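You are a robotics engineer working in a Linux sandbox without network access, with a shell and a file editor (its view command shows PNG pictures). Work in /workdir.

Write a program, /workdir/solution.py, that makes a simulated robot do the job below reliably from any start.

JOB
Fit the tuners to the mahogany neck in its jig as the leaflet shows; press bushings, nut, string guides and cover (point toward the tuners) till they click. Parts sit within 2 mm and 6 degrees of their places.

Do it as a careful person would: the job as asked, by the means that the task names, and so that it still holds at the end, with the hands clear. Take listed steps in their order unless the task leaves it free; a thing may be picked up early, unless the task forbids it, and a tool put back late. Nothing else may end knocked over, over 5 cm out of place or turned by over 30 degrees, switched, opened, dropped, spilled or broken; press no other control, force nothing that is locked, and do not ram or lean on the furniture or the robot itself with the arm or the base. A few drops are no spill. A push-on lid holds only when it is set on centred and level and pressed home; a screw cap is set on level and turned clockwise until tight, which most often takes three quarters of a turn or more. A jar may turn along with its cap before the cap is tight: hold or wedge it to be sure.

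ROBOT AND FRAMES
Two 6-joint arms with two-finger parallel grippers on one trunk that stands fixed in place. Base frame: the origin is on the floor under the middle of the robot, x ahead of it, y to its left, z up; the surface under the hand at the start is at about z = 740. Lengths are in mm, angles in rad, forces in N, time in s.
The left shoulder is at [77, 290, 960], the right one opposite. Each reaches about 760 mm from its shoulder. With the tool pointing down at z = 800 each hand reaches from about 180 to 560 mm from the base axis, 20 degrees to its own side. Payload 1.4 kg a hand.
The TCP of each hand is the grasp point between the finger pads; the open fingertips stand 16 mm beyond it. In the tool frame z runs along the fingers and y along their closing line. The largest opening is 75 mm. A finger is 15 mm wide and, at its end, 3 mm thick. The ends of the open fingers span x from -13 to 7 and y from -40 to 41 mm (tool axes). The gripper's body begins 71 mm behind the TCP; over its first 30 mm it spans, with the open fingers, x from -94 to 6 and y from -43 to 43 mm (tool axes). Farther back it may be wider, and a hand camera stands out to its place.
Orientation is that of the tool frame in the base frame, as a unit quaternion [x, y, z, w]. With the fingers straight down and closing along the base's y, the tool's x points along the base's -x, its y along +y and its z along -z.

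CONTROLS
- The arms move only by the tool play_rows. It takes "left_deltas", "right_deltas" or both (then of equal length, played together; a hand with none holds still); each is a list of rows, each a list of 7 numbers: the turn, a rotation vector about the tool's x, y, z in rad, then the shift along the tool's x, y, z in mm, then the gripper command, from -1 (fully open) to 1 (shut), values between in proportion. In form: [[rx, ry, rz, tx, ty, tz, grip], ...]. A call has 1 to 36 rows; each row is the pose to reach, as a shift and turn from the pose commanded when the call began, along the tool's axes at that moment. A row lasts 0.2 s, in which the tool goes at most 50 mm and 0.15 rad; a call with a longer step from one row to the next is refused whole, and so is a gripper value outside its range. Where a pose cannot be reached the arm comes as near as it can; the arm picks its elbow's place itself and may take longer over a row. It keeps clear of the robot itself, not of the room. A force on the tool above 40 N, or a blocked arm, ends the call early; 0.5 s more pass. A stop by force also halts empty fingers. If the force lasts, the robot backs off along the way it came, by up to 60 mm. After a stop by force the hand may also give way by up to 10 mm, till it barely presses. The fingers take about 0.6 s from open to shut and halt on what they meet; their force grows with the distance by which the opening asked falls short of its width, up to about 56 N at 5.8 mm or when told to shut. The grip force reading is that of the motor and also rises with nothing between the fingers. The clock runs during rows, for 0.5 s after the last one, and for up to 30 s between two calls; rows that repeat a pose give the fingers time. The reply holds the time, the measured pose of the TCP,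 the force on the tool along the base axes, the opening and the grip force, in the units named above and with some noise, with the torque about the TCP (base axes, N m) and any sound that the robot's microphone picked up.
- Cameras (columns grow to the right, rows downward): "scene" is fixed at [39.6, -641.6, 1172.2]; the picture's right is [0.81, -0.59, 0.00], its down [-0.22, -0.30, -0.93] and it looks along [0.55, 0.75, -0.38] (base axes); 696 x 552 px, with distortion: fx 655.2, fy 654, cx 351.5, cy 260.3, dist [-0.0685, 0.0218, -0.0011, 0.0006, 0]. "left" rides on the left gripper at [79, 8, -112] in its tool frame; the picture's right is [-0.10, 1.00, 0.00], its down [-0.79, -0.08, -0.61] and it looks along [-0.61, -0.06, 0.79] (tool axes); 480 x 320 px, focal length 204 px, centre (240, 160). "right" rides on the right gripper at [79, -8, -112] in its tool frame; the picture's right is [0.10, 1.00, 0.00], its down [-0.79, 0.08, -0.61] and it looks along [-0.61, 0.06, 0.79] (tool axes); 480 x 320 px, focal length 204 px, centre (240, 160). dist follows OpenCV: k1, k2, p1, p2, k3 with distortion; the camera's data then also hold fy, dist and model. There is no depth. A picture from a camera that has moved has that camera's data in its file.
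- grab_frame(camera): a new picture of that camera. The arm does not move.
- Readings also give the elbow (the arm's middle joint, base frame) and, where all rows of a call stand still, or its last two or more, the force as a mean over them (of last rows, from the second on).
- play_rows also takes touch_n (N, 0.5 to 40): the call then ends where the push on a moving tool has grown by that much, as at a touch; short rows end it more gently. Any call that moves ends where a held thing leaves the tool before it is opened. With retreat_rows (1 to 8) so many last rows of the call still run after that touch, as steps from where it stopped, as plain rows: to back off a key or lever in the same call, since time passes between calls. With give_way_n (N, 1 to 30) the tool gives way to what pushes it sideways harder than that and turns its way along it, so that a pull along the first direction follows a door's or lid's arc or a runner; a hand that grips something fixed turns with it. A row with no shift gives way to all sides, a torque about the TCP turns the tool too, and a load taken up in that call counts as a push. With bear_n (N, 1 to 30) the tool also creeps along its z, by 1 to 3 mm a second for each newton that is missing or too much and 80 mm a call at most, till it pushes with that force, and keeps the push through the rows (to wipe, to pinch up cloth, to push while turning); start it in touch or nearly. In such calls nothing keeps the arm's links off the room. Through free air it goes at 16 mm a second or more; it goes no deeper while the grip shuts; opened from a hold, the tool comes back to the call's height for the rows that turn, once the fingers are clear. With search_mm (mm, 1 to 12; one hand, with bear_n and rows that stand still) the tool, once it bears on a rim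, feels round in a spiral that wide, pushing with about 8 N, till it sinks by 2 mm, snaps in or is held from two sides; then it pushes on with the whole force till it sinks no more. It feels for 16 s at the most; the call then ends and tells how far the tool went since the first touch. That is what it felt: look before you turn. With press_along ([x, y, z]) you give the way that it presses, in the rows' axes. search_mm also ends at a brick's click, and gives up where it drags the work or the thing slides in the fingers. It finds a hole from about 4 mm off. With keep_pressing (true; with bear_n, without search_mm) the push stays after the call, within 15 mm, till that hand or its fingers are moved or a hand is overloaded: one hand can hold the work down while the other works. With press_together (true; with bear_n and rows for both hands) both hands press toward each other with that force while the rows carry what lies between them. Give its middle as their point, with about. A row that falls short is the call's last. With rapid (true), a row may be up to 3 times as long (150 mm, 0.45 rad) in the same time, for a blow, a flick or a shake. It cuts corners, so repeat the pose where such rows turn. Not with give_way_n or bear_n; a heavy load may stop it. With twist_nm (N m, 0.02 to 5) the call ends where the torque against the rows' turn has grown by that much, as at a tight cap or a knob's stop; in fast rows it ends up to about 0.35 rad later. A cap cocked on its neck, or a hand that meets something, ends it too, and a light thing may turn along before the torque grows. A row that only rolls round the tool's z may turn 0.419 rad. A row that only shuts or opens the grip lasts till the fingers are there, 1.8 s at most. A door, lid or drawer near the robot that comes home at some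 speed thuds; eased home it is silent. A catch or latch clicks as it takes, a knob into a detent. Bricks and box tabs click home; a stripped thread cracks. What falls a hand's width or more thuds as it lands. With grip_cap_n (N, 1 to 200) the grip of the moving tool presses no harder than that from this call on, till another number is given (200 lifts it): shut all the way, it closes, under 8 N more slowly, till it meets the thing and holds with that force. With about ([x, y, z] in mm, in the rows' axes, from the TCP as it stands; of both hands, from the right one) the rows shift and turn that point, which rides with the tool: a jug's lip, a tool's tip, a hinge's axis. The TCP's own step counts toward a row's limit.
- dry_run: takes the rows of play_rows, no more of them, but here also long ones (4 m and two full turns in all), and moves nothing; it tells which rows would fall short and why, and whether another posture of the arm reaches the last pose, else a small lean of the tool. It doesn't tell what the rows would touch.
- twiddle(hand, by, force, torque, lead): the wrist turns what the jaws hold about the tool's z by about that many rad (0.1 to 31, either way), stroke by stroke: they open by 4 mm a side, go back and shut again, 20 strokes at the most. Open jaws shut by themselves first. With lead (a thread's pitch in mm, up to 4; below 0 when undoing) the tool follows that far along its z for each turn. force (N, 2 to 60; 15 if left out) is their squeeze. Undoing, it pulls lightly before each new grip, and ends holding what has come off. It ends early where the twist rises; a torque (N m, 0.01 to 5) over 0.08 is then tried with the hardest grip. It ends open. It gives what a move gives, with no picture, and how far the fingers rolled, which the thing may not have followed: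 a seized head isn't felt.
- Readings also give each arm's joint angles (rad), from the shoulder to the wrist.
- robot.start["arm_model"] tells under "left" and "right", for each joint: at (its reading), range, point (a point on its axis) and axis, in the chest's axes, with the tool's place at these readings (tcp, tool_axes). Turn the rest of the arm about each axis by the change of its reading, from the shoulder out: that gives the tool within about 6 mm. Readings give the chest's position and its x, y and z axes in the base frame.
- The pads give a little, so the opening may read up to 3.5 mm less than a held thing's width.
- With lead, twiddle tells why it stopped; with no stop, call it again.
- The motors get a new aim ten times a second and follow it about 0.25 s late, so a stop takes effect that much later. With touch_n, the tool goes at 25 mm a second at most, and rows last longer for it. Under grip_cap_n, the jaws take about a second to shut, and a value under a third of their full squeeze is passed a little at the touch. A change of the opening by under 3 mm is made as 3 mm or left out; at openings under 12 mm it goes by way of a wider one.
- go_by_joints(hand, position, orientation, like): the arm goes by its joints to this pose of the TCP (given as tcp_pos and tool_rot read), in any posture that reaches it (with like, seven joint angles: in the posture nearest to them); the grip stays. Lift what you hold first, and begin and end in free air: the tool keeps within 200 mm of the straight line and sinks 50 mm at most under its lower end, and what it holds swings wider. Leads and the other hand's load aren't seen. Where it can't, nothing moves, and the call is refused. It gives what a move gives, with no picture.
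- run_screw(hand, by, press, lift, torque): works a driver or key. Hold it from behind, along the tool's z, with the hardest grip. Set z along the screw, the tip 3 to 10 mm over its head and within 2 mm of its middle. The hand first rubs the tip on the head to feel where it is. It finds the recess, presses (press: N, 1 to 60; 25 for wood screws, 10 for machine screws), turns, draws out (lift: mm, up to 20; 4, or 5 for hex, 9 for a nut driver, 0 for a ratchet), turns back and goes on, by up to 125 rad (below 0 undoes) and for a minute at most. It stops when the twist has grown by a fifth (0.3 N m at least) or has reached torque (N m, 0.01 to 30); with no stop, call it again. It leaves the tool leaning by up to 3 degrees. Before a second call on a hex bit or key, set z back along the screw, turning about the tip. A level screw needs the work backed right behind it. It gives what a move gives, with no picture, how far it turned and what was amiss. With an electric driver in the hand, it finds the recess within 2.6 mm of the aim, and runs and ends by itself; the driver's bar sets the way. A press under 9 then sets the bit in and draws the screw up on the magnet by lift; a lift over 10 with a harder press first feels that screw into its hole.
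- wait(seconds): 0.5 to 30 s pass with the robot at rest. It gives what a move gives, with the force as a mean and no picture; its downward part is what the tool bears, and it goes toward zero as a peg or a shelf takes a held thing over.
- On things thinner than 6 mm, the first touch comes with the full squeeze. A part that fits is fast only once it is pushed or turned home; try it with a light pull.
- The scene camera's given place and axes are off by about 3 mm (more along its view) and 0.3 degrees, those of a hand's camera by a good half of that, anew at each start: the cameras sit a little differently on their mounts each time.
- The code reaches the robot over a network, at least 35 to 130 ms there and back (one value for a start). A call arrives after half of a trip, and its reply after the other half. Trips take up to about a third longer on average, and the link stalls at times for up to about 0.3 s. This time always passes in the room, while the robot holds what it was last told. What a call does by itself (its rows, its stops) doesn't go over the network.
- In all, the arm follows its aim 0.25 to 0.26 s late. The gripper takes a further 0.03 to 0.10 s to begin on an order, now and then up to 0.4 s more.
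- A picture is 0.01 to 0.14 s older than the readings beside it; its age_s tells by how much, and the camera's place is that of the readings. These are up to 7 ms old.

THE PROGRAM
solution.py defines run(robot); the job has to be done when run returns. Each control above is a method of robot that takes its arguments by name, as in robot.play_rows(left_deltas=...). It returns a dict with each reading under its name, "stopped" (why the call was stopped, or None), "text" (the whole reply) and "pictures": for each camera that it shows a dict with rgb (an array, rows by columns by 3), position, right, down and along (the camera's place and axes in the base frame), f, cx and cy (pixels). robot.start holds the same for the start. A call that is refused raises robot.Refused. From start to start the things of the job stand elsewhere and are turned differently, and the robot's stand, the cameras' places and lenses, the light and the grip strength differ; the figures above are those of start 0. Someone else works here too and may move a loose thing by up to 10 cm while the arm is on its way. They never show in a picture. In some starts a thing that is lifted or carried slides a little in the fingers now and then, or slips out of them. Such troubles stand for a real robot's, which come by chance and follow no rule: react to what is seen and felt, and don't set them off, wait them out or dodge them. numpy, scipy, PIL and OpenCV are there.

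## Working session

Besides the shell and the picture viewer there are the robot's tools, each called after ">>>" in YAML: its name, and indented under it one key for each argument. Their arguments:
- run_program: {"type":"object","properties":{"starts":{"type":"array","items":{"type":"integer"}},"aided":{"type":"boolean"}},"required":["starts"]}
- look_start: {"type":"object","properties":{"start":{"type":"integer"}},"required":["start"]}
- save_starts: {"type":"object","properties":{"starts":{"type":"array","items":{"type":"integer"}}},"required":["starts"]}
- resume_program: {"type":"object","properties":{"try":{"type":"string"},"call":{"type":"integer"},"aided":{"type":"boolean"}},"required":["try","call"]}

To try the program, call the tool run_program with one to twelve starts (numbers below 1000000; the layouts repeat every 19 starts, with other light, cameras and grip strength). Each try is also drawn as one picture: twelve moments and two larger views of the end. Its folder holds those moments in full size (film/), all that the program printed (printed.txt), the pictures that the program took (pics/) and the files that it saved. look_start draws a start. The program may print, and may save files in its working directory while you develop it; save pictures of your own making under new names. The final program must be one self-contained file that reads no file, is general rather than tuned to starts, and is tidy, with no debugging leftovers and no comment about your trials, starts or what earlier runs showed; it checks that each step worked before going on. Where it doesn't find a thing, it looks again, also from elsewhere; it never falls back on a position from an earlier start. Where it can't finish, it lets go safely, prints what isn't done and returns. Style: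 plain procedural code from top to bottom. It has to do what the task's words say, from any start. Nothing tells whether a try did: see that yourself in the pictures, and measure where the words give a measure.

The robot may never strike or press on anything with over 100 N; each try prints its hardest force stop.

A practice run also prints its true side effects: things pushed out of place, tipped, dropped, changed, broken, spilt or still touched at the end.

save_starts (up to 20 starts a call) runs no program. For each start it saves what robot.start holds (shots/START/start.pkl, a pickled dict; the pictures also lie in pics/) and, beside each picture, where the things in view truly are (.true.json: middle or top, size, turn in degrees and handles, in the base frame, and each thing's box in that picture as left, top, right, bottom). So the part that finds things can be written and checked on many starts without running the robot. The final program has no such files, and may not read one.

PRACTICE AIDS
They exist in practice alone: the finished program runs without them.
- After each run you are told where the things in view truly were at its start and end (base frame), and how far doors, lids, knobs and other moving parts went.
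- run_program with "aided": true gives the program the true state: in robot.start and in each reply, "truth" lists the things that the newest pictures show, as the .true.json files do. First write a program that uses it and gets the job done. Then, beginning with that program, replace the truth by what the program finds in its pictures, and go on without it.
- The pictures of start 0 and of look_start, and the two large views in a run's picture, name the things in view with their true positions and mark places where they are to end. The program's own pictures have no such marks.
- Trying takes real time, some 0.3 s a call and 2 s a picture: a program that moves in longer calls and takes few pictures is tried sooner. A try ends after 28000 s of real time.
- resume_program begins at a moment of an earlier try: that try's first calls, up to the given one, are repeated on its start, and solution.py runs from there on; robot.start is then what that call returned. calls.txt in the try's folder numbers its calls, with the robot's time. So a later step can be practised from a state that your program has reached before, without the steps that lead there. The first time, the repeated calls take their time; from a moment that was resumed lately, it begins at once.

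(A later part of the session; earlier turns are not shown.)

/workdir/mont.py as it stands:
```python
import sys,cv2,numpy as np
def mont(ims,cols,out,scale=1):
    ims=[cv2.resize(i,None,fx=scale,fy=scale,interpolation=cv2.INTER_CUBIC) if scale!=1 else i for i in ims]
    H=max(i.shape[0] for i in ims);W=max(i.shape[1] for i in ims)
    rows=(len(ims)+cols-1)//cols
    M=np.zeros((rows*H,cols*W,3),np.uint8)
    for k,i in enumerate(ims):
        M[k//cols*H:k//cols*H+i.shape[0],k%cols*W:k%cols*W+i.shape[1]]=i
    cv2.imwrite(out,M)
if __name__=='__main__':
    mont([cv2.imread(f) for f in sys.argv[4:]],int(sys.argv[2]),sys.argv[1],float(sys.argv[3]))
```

View /workdir/v/b.png

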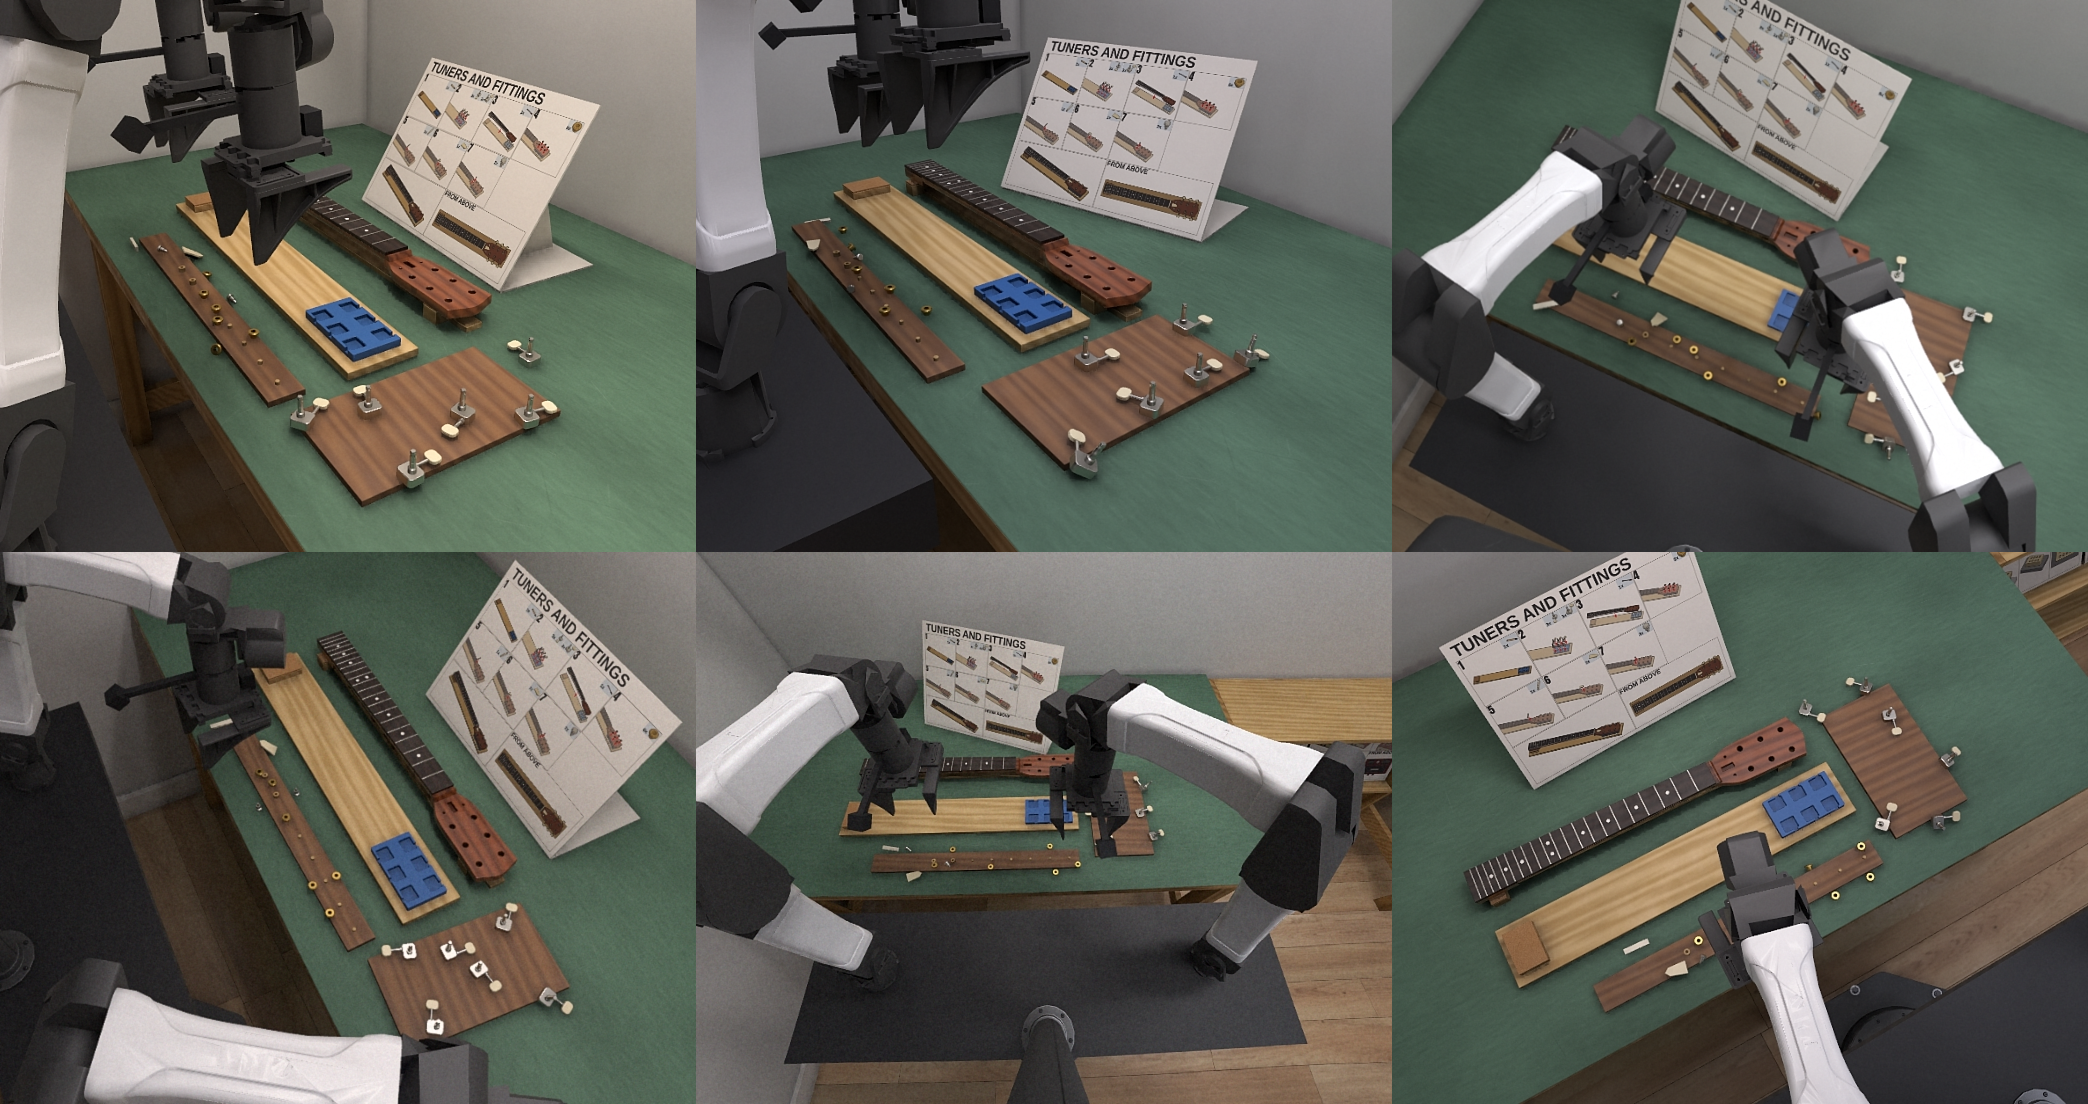

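```bash
cd /workdir; which gcc g++ cc clang; pip list 2>/dev/null | head -40; cat > solution.py <<'E'
import numpy as np, os, time, pickle
from scipy.spatial.transform import Rotation as Rot

def Rdown(yaw=0,pitch=0,roll=0):
    # yaw about base z; pitch>0 points the fingers forward
    R0=np.diag([-1.,1,-1])
    return Rot.from_euler('ZYX',[yaw,-pitch,roll],degrees=True).as_matrix()@R0

def run(robot):
    print(os.getcwd(), os.listdir('.'), os.path.exists('/workdir/mont.py'))
    s=robot.start
    cmd={h:(np.array(s[h+'_tcp_pos']),Rot.from_quat(s[h+'_tool_rot']).as_matrix()) for h in('left','right')}
    def move(h,p,R,g=-1):
        p0,R0=cmd[h]; p=np.array(p,float)
        d=R0.T@(p-p0); rv=Rot.from_matrix(R0.T@R).as_rotvec()
        n=int(max(np.linalg.norm(d)/30,np.linalg.norm(rv)/0.12))+1
        rows=[[*(rv*k/n),*(d*k/n),g] for k in range(1,n+1)]
        rows+=[rows[-1]]
        t=time.time()
        r=robot.play_rows(**{h+'_deltas':[[float(x) for x in w] for w in rows]})
        cmd[h]=(p,R)
        print(h,p,'->',r[h+'_tcp_pos'],r['stopped'],list(r['pictures']),round(time.time()-t,2))
        return r
    def pic(c):
        t=time.time()
        r=robot.grab_frame(camera=c)
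        print('pic',c,round(time.time()-t,2))
        return r
    r=move('right',[330,-330,960],Rdown())
    print(r['text']); print(r.keys())
    r=pic('right'); print(r['text']); print(r.get('truth'))
    move('left',[450,150,960],Rdown(0,20)); pic('left')
    move('left',[580,150,900],Rdown(0,40)); pic('left')
    move('left',[640,120,900],Rdown(0,45)); pic('left')
    move('left',[450,250,900],Rdown(0,0)); pic('left')
    move('left',[360,330,800],Rdown(0,0)); pic('left')
    move('left',[380,220,790],Rdown(0,0)); pic('left')
    move('left',[380,300,960],Rdown(0,0)); pic('left')
    move('right',[400,-200,830],Rdown()); pic('right')
    move('right',[500,-200,830],Rdown()); pic('right')
    move('right',[510,-20,830],Rdown()); pic('right')
    move('right',[620,-20,830],Rdown(0,10)); pic('right')
    pic('scene')
E
```

```text
which: no gcc in (/usr/local/sbin:/usr/local/bin:/usr/sbin:/usr/bin:/sbin:/bin)
which: no g++ in (/usr/local/sbin:/usr/local/bin:/usr/sbin:/usr/bin:/sbin:/bin)
which: no cc in (/usr/local/sbin:/usr/local/bin:/usr/sbin:/usr/bin:/sbin:/bin)
which: no clang in (/usr/local/sbin:/usr/local/bin:/usr/sbin:/usr/bin:/sbin:/bin)
```

>>> run_program:
  starts: [0]
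  aided: true

```text
start 0: the program ran to its end; ended at 23 s after 25 calls; force stops 0; side effects: none; picture: runs/003_start0/film.png
truly, at the start (base frame, mm): mahogany neck middle [605.0, 210.0, 777.0], turned -89.0 degrees; bass side tuner middle [390.0, -178.0, 767.0], turned -9.0 degrees; bass side tuner middle [501.0, -172.0, 767.0], turned 24.0 degrees; bass side tuner middle [565.0, -140.0, 767.0], turned -104.0 degrees; treble side tuner middle [362.0, -264.0, 767.0], turned -27.0 degrees; treble side tuner middle [474.0, -252.0, 767.0], turned -153.0 degrees; treble side tuner middle [578.0, -270.0, 767.0], turned 39.0 degrees; tuner bushing middle [352.0, 190.0, 753.0], turned 86.0 degrees; tuner bushing middle [398.0, 351.0, 744.0], turned 168.0 degrees; tuner bushing middle [396.0, -75.0, 744.0], turned -90.0 degrees; tuner bushing middle [382.0, 43.0, 753.0], turned 158.0 degrees; tuner bushing middle [392.0, 246.0, 746.0], turned 94.0 degrees; tuner bushing middle [375.0, -12.0, 753.0], turned -56.0 degrees; bone nut middle [395.0, 410.0, 742.0], turned 178.0 degrees; truss rod cover middle [332.0, 259.0, 751.0], turned 0.0 degrees; string guide middle [317.0, 328.0, 744.0], turned 25.0 degrees
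truly, at the end (base frame, mm): mahogany neck middle [605.0, 210.0, 777.0], turned -89.0 degrees; bass side tuner middle [390.0, -178.0, 767.0], turned -9.0 degrees; bass side tuner middle [501.0, -172.0, 767.0], turned 24.0 degrees; bass side tuner middle [565.0, -140.0, 767.0], turned -104.0 degrees; treble side tuner middle [362.0, -264.0, 767.0], turned -27.0 degrees; treble side tuner middle [474.0, -252.0, 767.0], turned -153.0 degrees; treble side tuner middle [578.0, -270.0, 767.0], turned 39.0 degrees; tuner bushing middle [352.0, 190.0, 753.0], turned 86.0 degrees; tuner bushing middle [398.0, 351.0, 744.0], turned 168.0 degrees; tuner bushing middle [396.0, -75.0, 744.0], turned -90.0 degrees; tuner bushing middle [382.0, 43.0, 753.0], turned 158.0 degrees; tuner bushing middle [392.0, 246.0, 746.0], turned 94.0 degrees; tuner bushing middle [375.0, -12.0, 753.0], turned -56.0 degrees; bone nut middle [395.0, 410.0, 742.0], turned 178.0 degrees; truss rod cover middle [332.0, 259.0, 751.0], turned 0.0 degrees; string guide middle [317.0, 328.0, 744.0], turned 25.0 degrees
'size': [27.0, 50.0, 37.0], 'yaw': -27.0, 'tilt': 0, 'foot_top_z': [749.0, 786.0]}, {'name': 'treble side tuner', 'centre': [474.0, -252.0, 767.0], 'size': [27.0, 50.0, 37.0], 'yaw': -153.0, 'tilt': 0, 'foot_top_z': [749.0, 786.0]}, {'name': 'treble side tuner', 'centre': [578.0, -270.0, 767.0], 'size': [27.0, 50.0, 37.0], 'yaw': 39.0, 'tilt': 0, 'foot_top_z': [749.0, 786.0]}, {'name': 'tuner bushing', 'centre': [352.0, 190.0, 753.0], 'size': [14.0, 14.0, 9.0], 'yaw': 86.0, 'tilt': 0, 'foot_top_z': [749.0, 758.0]}, {'name': 'tuner bushing', 'centre': [398.0, 351.0, 744.0], 'size': [14.0, 14.0, 9.0], 'yaw': 168.0, 'tilt': 0, 'foot_top_z': [740.0, 749.0]}, {'name': 'tuner bushing', 'centre':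 [396.0, -75.0, 744.0], 'size': [14.0, 14.0, 9.0], 'yaw': -90.0, 'tilt': 0, 'foot_top_z': [740.0, 749.0]}, {'name': 'tuner bushing', 'centre': [382.0, 43.0, 753.0], 'size': [14.0, 14.0, 9.0], 'yaw': 158.0, 'tilt': 0, 'foot_top_z': [749.0, 758.0]}, {'name': 'tuner bushing', 'centre': [392.0, 246.0, 746.0], 'size': [14.0, 14.0, 9.0], 'yaw': 94.0, 'tilt': 63, 'foot_top_z': [737.0, 754.0]}, {'name': 'tuner bushing', 'centre': [375.0, -12.0, 753.0], 'size': [14.0, 14.0, 9.0], 'yaw': -56.0, 'tilt': 0, 'foot_top_z': [749.0, 758.0]}, {'name': 'bone nut', 'centre': [395.0, 410.0, 742.0], 'size': [5.0, 43.0, 10.0], 'yaw': 178.0, 'tilt': 90, 'foot_top_z': [740.0, 745.0]}, {'name': 'truss rod cover', 'centre': [332.0, 259.0, 751.0], 'size': [36.0, 21.0, 9.0], 'yaw': 0.0, 'tilt': 38, 'foot_top_z': [736.0, 765.0]}, {'name': 'string guide', 'centre': [317.0, 328.0, 744.0], 'size': [11.0, 11.0, 16.0], 'yaw': 25.0, 'tilt': 73, 'foot_top_z': [736.0, 751.0]}]
left [450. 150. 960.] -> [445.1, 148.8, 959.6] None [] 0.37
pic left 0.24
left [580. 150. 900.] -> [576.6, 149.0, 901.3] None [] 0.37
pic left 0.46
left [640. 120. 900.] -> [638.4, 121.4, 903.1] None [] 0.31
pic left 0.21
left [450. 250. 900.] -> [452.5, 249.0, 896.3] None [] 0.51
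pic left 0.24
left [360. 330. 800.] -> [357.6, 328.1, 798.1] None [] 0.42
pic left 0.54
left [380. 220. 790.] -> [378.9, 221.6, 790.7] None [] 0.34
pic left 0.22
left [380. 300. 960.] -> [378.3, 300.8, 951.7] None [] 0.48
pic left 0.25
right [ 400. -200.  830.] -> [396.1, -203.3, 833.4] None [] 0.48
pic right 0.46
right [ 500. -200.  830.] -> [498.1, -197.2, 832.7] None [] 0.34
pic right 0.27
right [510. -20. 830.] -> [504.2, -104.4, 834.4] None [] 0.31
pic right 0.23
right [620. -20. 830.] -> [506.4, -103.6, 832.8] None [] 0.22
pic right 0.24
pic scene 0.67
```

```bash
cd /workdir; ls -R runs/003_start0 | head -70; cut -c1-400 runs/003_start0/printed.txt | head -70; cat runs/003_start0/calls.txt | cut -c1-200
```

```text
runs/003_start0:
calls.txt
film
film.png
pics
printed.txt
solution.py

runs/003_start0/film:
00_0s.png
01_0s.png
02_6s.png
03_6s.png
04_12s.png
05_12s.png
06_19s.png
07_19s.png
08_23s.png
09_23s.png
10_23s.png
11_23s.png

runs/003_start0/pics:
000_left.json
000_left.png
000_right.json
000_right.png
000_scene.json
000_scene.png
002_right.json
002_right.png
004_left.json
004_left.png
007_left.json
007_left.png
009_left.json
009_left.png
011_left.json
011_left.png
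014_left.json
014_left.png
016_left.json
016_left.png
018_left.json
018_left.png
021_right.json
021_right.png
023_right.json
023_right.png
025_right.json
025_right.png
027_right.json
027_right.png
028_scene.json
028_scene.png
/workdir/runs/003_start0 ['.link', 'solution.py', 'printed.txt', 'pics'] True
right [ 330. -330.  960.] -> [325.9, -330.4, 959.5] None [] 0.51
time_s: 2.4
left_tcp_pos: [304.4, 139.0, 961.0]
left_tool_rot: [0.002, 1.0, 0.002, 0.004]
left_ft_force: [-0.2, 0.7, -0.5]
left_moment: [0.0, -0.04, 0.01]
left_grip_width: 75.1
left_finger_force: 0.1
left_joint angles: [0.513, 0.218, 0.0, 1.656, 1.26, 1.578, 0.51]
left_elbow: [127.0, 261.9, 1218.0]
right_tcp_pos: [325.9, -330.4, 959.5]
right_tool_rot: [0.002, 1.0, -0.004, -0.003]
right_ft_force: [-2.4, 0.7, -1.5]
right_moment: [-0.06, 0.02, -0.01]
right_grip_width: 75.1
right_finger_force: 0.0
right_joint angles: [-0.094, 0.155, 0.0, 1.74, 1.251, 1.58, -0.091]
right_elbow: [121.1, -306.0, 1221.1]
right joints allow a turn about the tool's z of: [2.269, -2.094]
chest position: [0.2, 0.1, 959.9]
chest axes: [[1.0, 0.0, 0.0], [0.0, 1.0, 0.0], [0.0, 0.0, 1.0]]
dict_keys(['stopped', 'text', 'time_s', 'left_tcp_pos', 'left_tool_rot', 'left_ft_force', 'left_moment', 'left_grip_width', 'left_finger_force', 'left_joint angles', 'left_elbow', 'right_tcp_pos', 'right_tool_rot', 'right_ft_force', 'right_moment', 'right_grip_width', 'right_finger_force', 'right_joint angles', 'right_elbow', "right joints allow a turn about the tool's z of", 'chest position', 'ch
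pic right 0.36
taken
[{'name': 'mahogany neck', 'centre': [605.0, 210.0, 777.0], 'size': [618.0, 78.0, 27.0], 'yaw': -89.0, 'tilt': 0, 'foot_top_z': [764.0, 791.0]}, {'name': 'bass side tuner', 'centre': [390.0, -178.0, 767.0], 'size': [27.0, 50.0, 37.0], 'yaw': -9.0, 'tilt': 0, 'foot_top_z': [749.0, 786.0]}, {'name': 'bass side tuner', 'centre': [501.0, -172.0, 767.0], 'size': [27.0, 50.0, 37.0], 'yaw': 24.0, 'tilt':
left [450. 150. 960.] -> [445.1, 148.8, 959.6] None [] 0.37
pic left 0.24
left [580. 150. 900.] -> [576.6, 149.0, 901.3] None [] 0.37
pic left 0.46
left [640. 120. 900.] -> [638.4, 121.4, 903.1] None [] 0.31
pic left 0.21
left [450. 250. 900.] -> [452.5, 249.0, 896.3] None [] 0.51
pic left 0.24
left [360. 330. 800.] -> [357.6, 328.1, 798.1] None [] 0.42
pic left 0.54
left [380. 220. 790.] -> [378.9, 221.6, 790.7] None [] 0.34
pic left 0.22
left [380. 300. 960.] -> [378.3, 300.8, 951.7] None [] 0.48
pic left 0.25
right [ 400. -200.  830.] -> [396.1, -203.3, 833.4] None [] 0.48
pic right 0.46
right [ 500. -200.  830.] -> [498.1, -197.2, 832.7] None [] 0.34
pic right 0.27
right [510. -20. 830.] -> [504.2, -104.4, 834.4] None [] 0.31
pic right 0.23
right [620. -20. 830.] -> [506.4, -103.6, 832.8] None [] 0.22
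pic right 0.24
pic scene 0.67
1 2.4 s play_rows
2 2.5 s grab_frame
3 4.3 s play_rows
4 4.5 s grab_frame
5 6.3 s play_rows
6 6.4 s grab_frame
7 7.8 s play_rows
8 7.9 s grab_frame
9 10.3 s play_rows
10 10.5 s grab_frame
11 12.5 s play_rows
12 12.6 s grab_frame
13 14.2 s play_rows
14 14.3 s grab_frame
15 16.5 s play_rows
16 16.6 s grab_frame
17 18.9 s play_rows
18 19.0 s grab_frame
19 20.6 s play_rows
20 20.7 s grab_frame
21 22.1 s play_rows
22 22.2 s grab_frame
23 23.2 s play_rows
24 23.3 s grab_frame
25 23.4 s grab_frame
```

View /workdir/runs/003_start0/film.png

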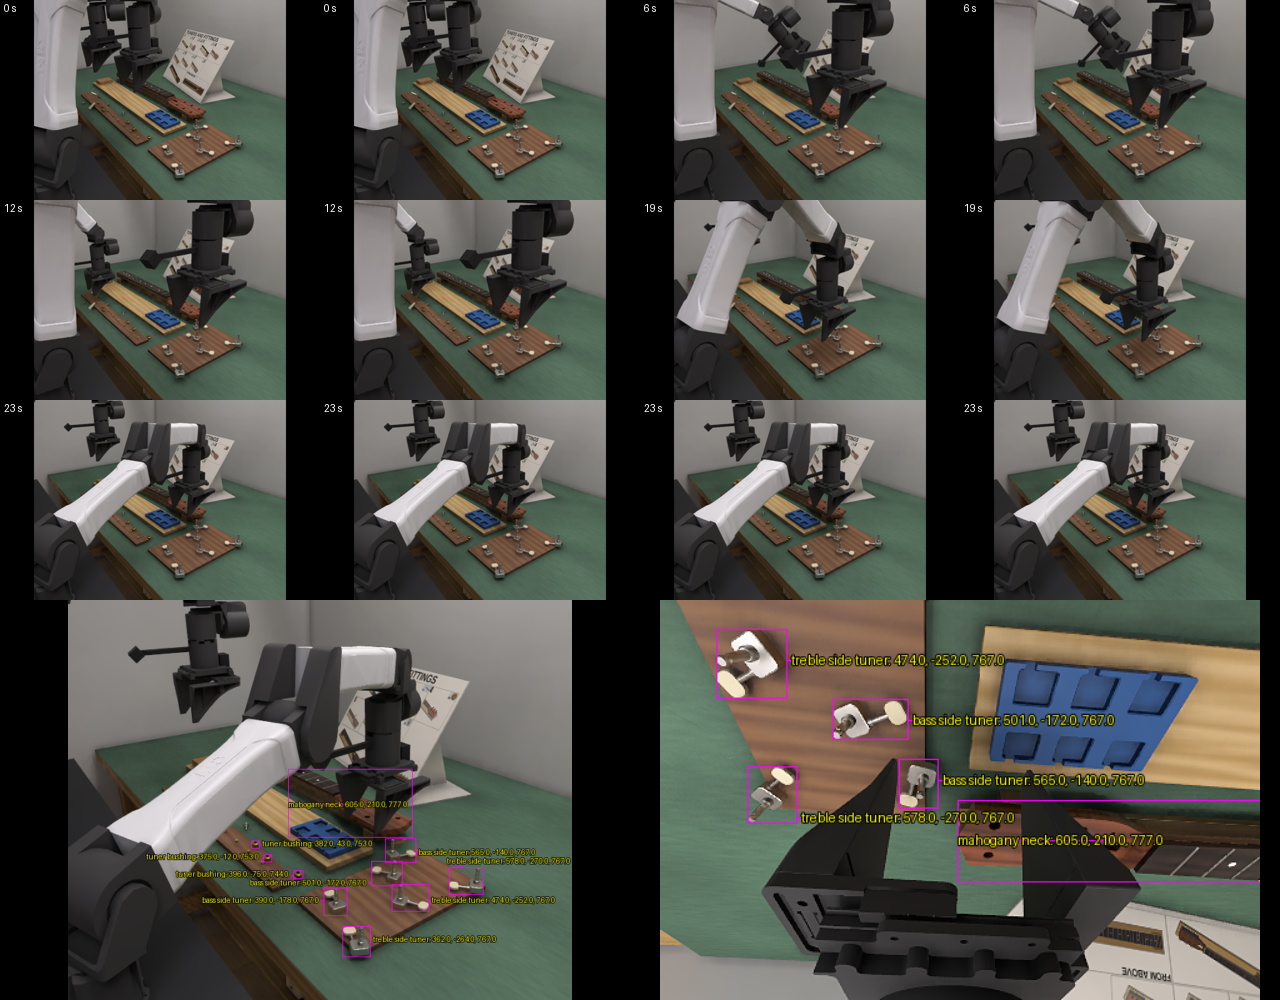

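```bash
cd /workdir; P=runs/003_start0/pics; python3 - <<'E'
import cv2
from mont import mont
P='runs/003_start0/pics/'
mont([cv2.imread(P+f+'.png')[::-1,::-1] for f in ['004_left','007_left','009_left','011_left']],2,'v/a.png',2)
mont([cv2.imread(P+f+'.png') for f in ['014_left','016_left','021_right','025_right']],2,'v/b.png',2)
E
```

```text
(no output)
```

View /workdir/v/a.png

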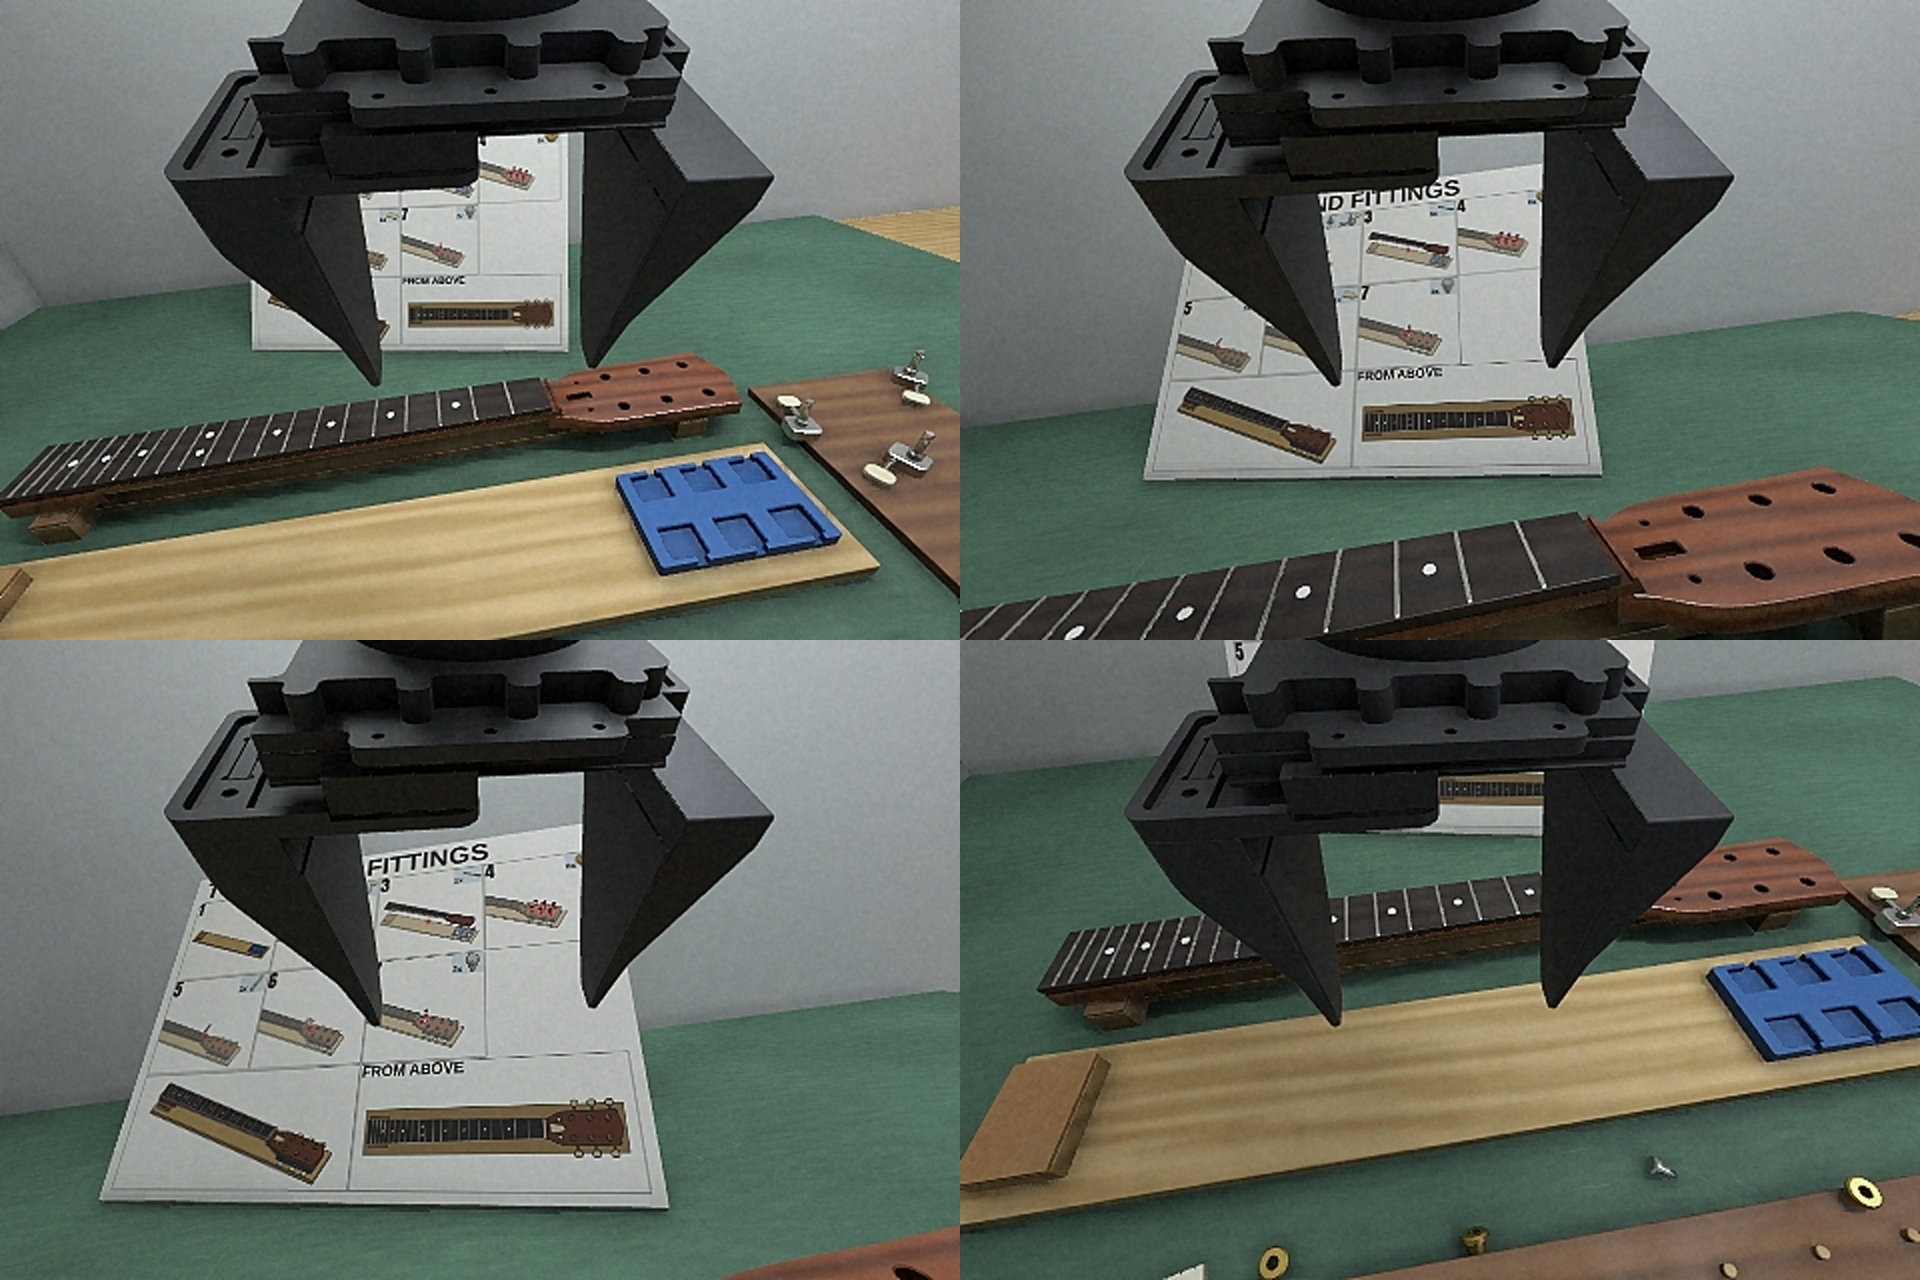

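View /workdir/v/b.png

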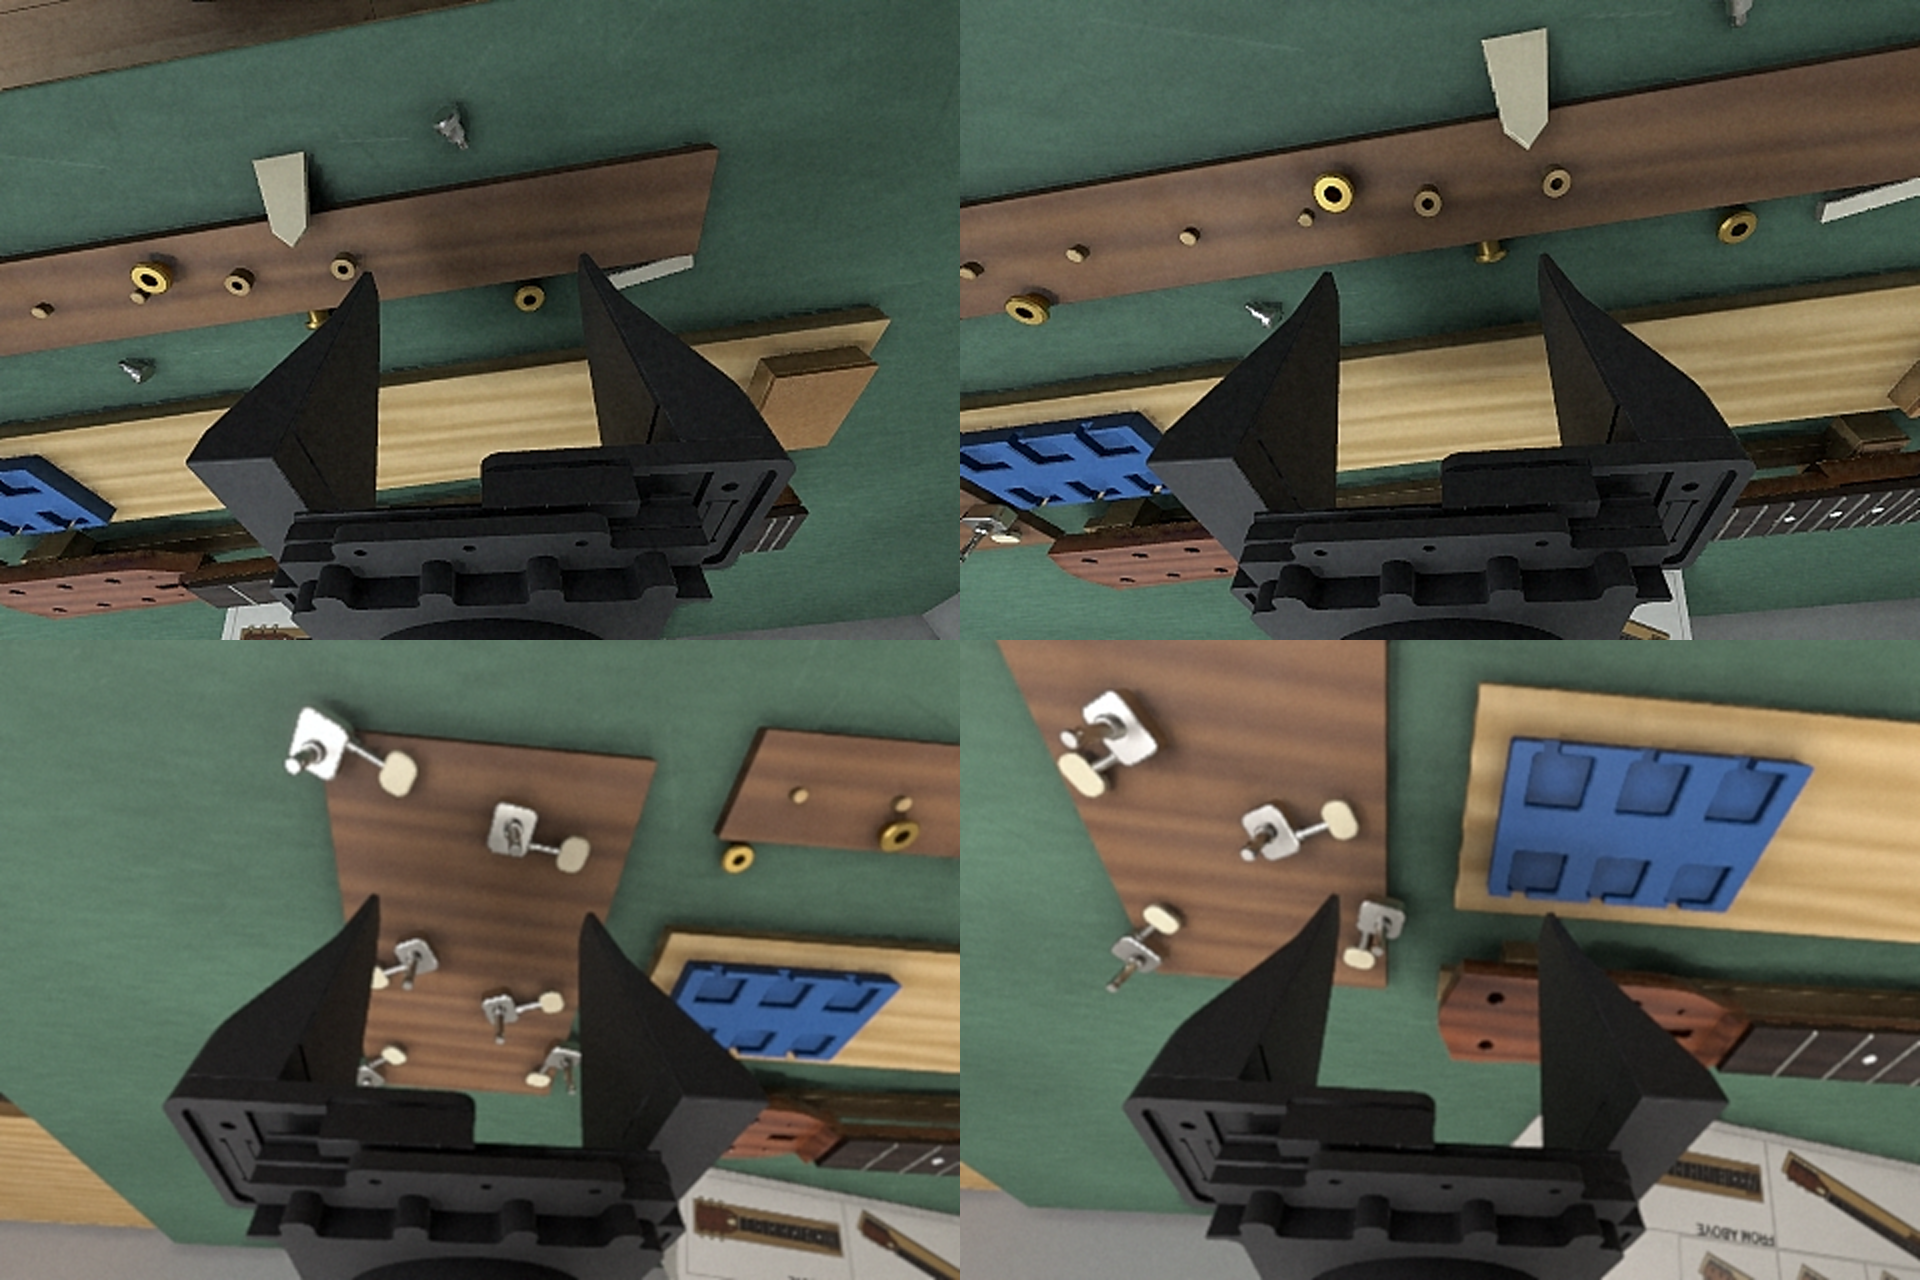

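```bash
cd /workdir
cat > util.py <<'E'
import pickle,cv2,json,numpy as np
from mont import mont
def start(s): return pickle.load(open(f'/workdir/shots/{s}/start.pkl','rb'))
def truth(s):
    seen={}
    for c in ['scene','left','right']:
        for t in json.load(open(f'/workdir/shots/{s}/pics/000_{c}.true.json'))['things']:
            seen[(t['name'],tuple(t['centre']))]=t
    return list(seen.values())
def proj(p,X):
    X=np.asarray(X,float)-p['position']
    z=X@p['along'];x=X@p['right']/z;y=X@p['down']/z
    if 'dist' in p:
        k1,k2,p1,p2,k3=p['dist'];r=x*x+y*y;g=1+r*(k1+r*(k2+r*k3))
        x,y=x*g+2*p1*x*y+p2*(r+2*x*x),y*g+p1*(r+2*y*y)+2*p2*x*y
    return np.stack([p['f']*x+p['cx'],p.get('fy',p['f'])*y+p['cy']],-1)
E
python3 - <<'E'
from util import *
ims=[]
for s in [11,5,9]:
    p=start(s)['pictures']['scene']
    n=[t for t in truth(s) if 'neck' in t['name']][0]['centre']
    sc=2
    ys=n[1]+350-np.arange(1000*sc)/sc; xs=n[0]+60-np.arange(380*sc)/sc
    Y,X=np.meshgrid(ys,xs)
    uv=proj(p,np.stack([X,Y,np.full_like(X,749)],-1)).astype(np.float32)-.5
    im=cv2.remap(p['rgb'][:,:,::-1],uv[...,0],uv[...,1],cv2.INTER_CUBIC)
    ims.append(im)
mont(ims[:2],1,'v/a.png')
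E
```

```text
(no output)
```

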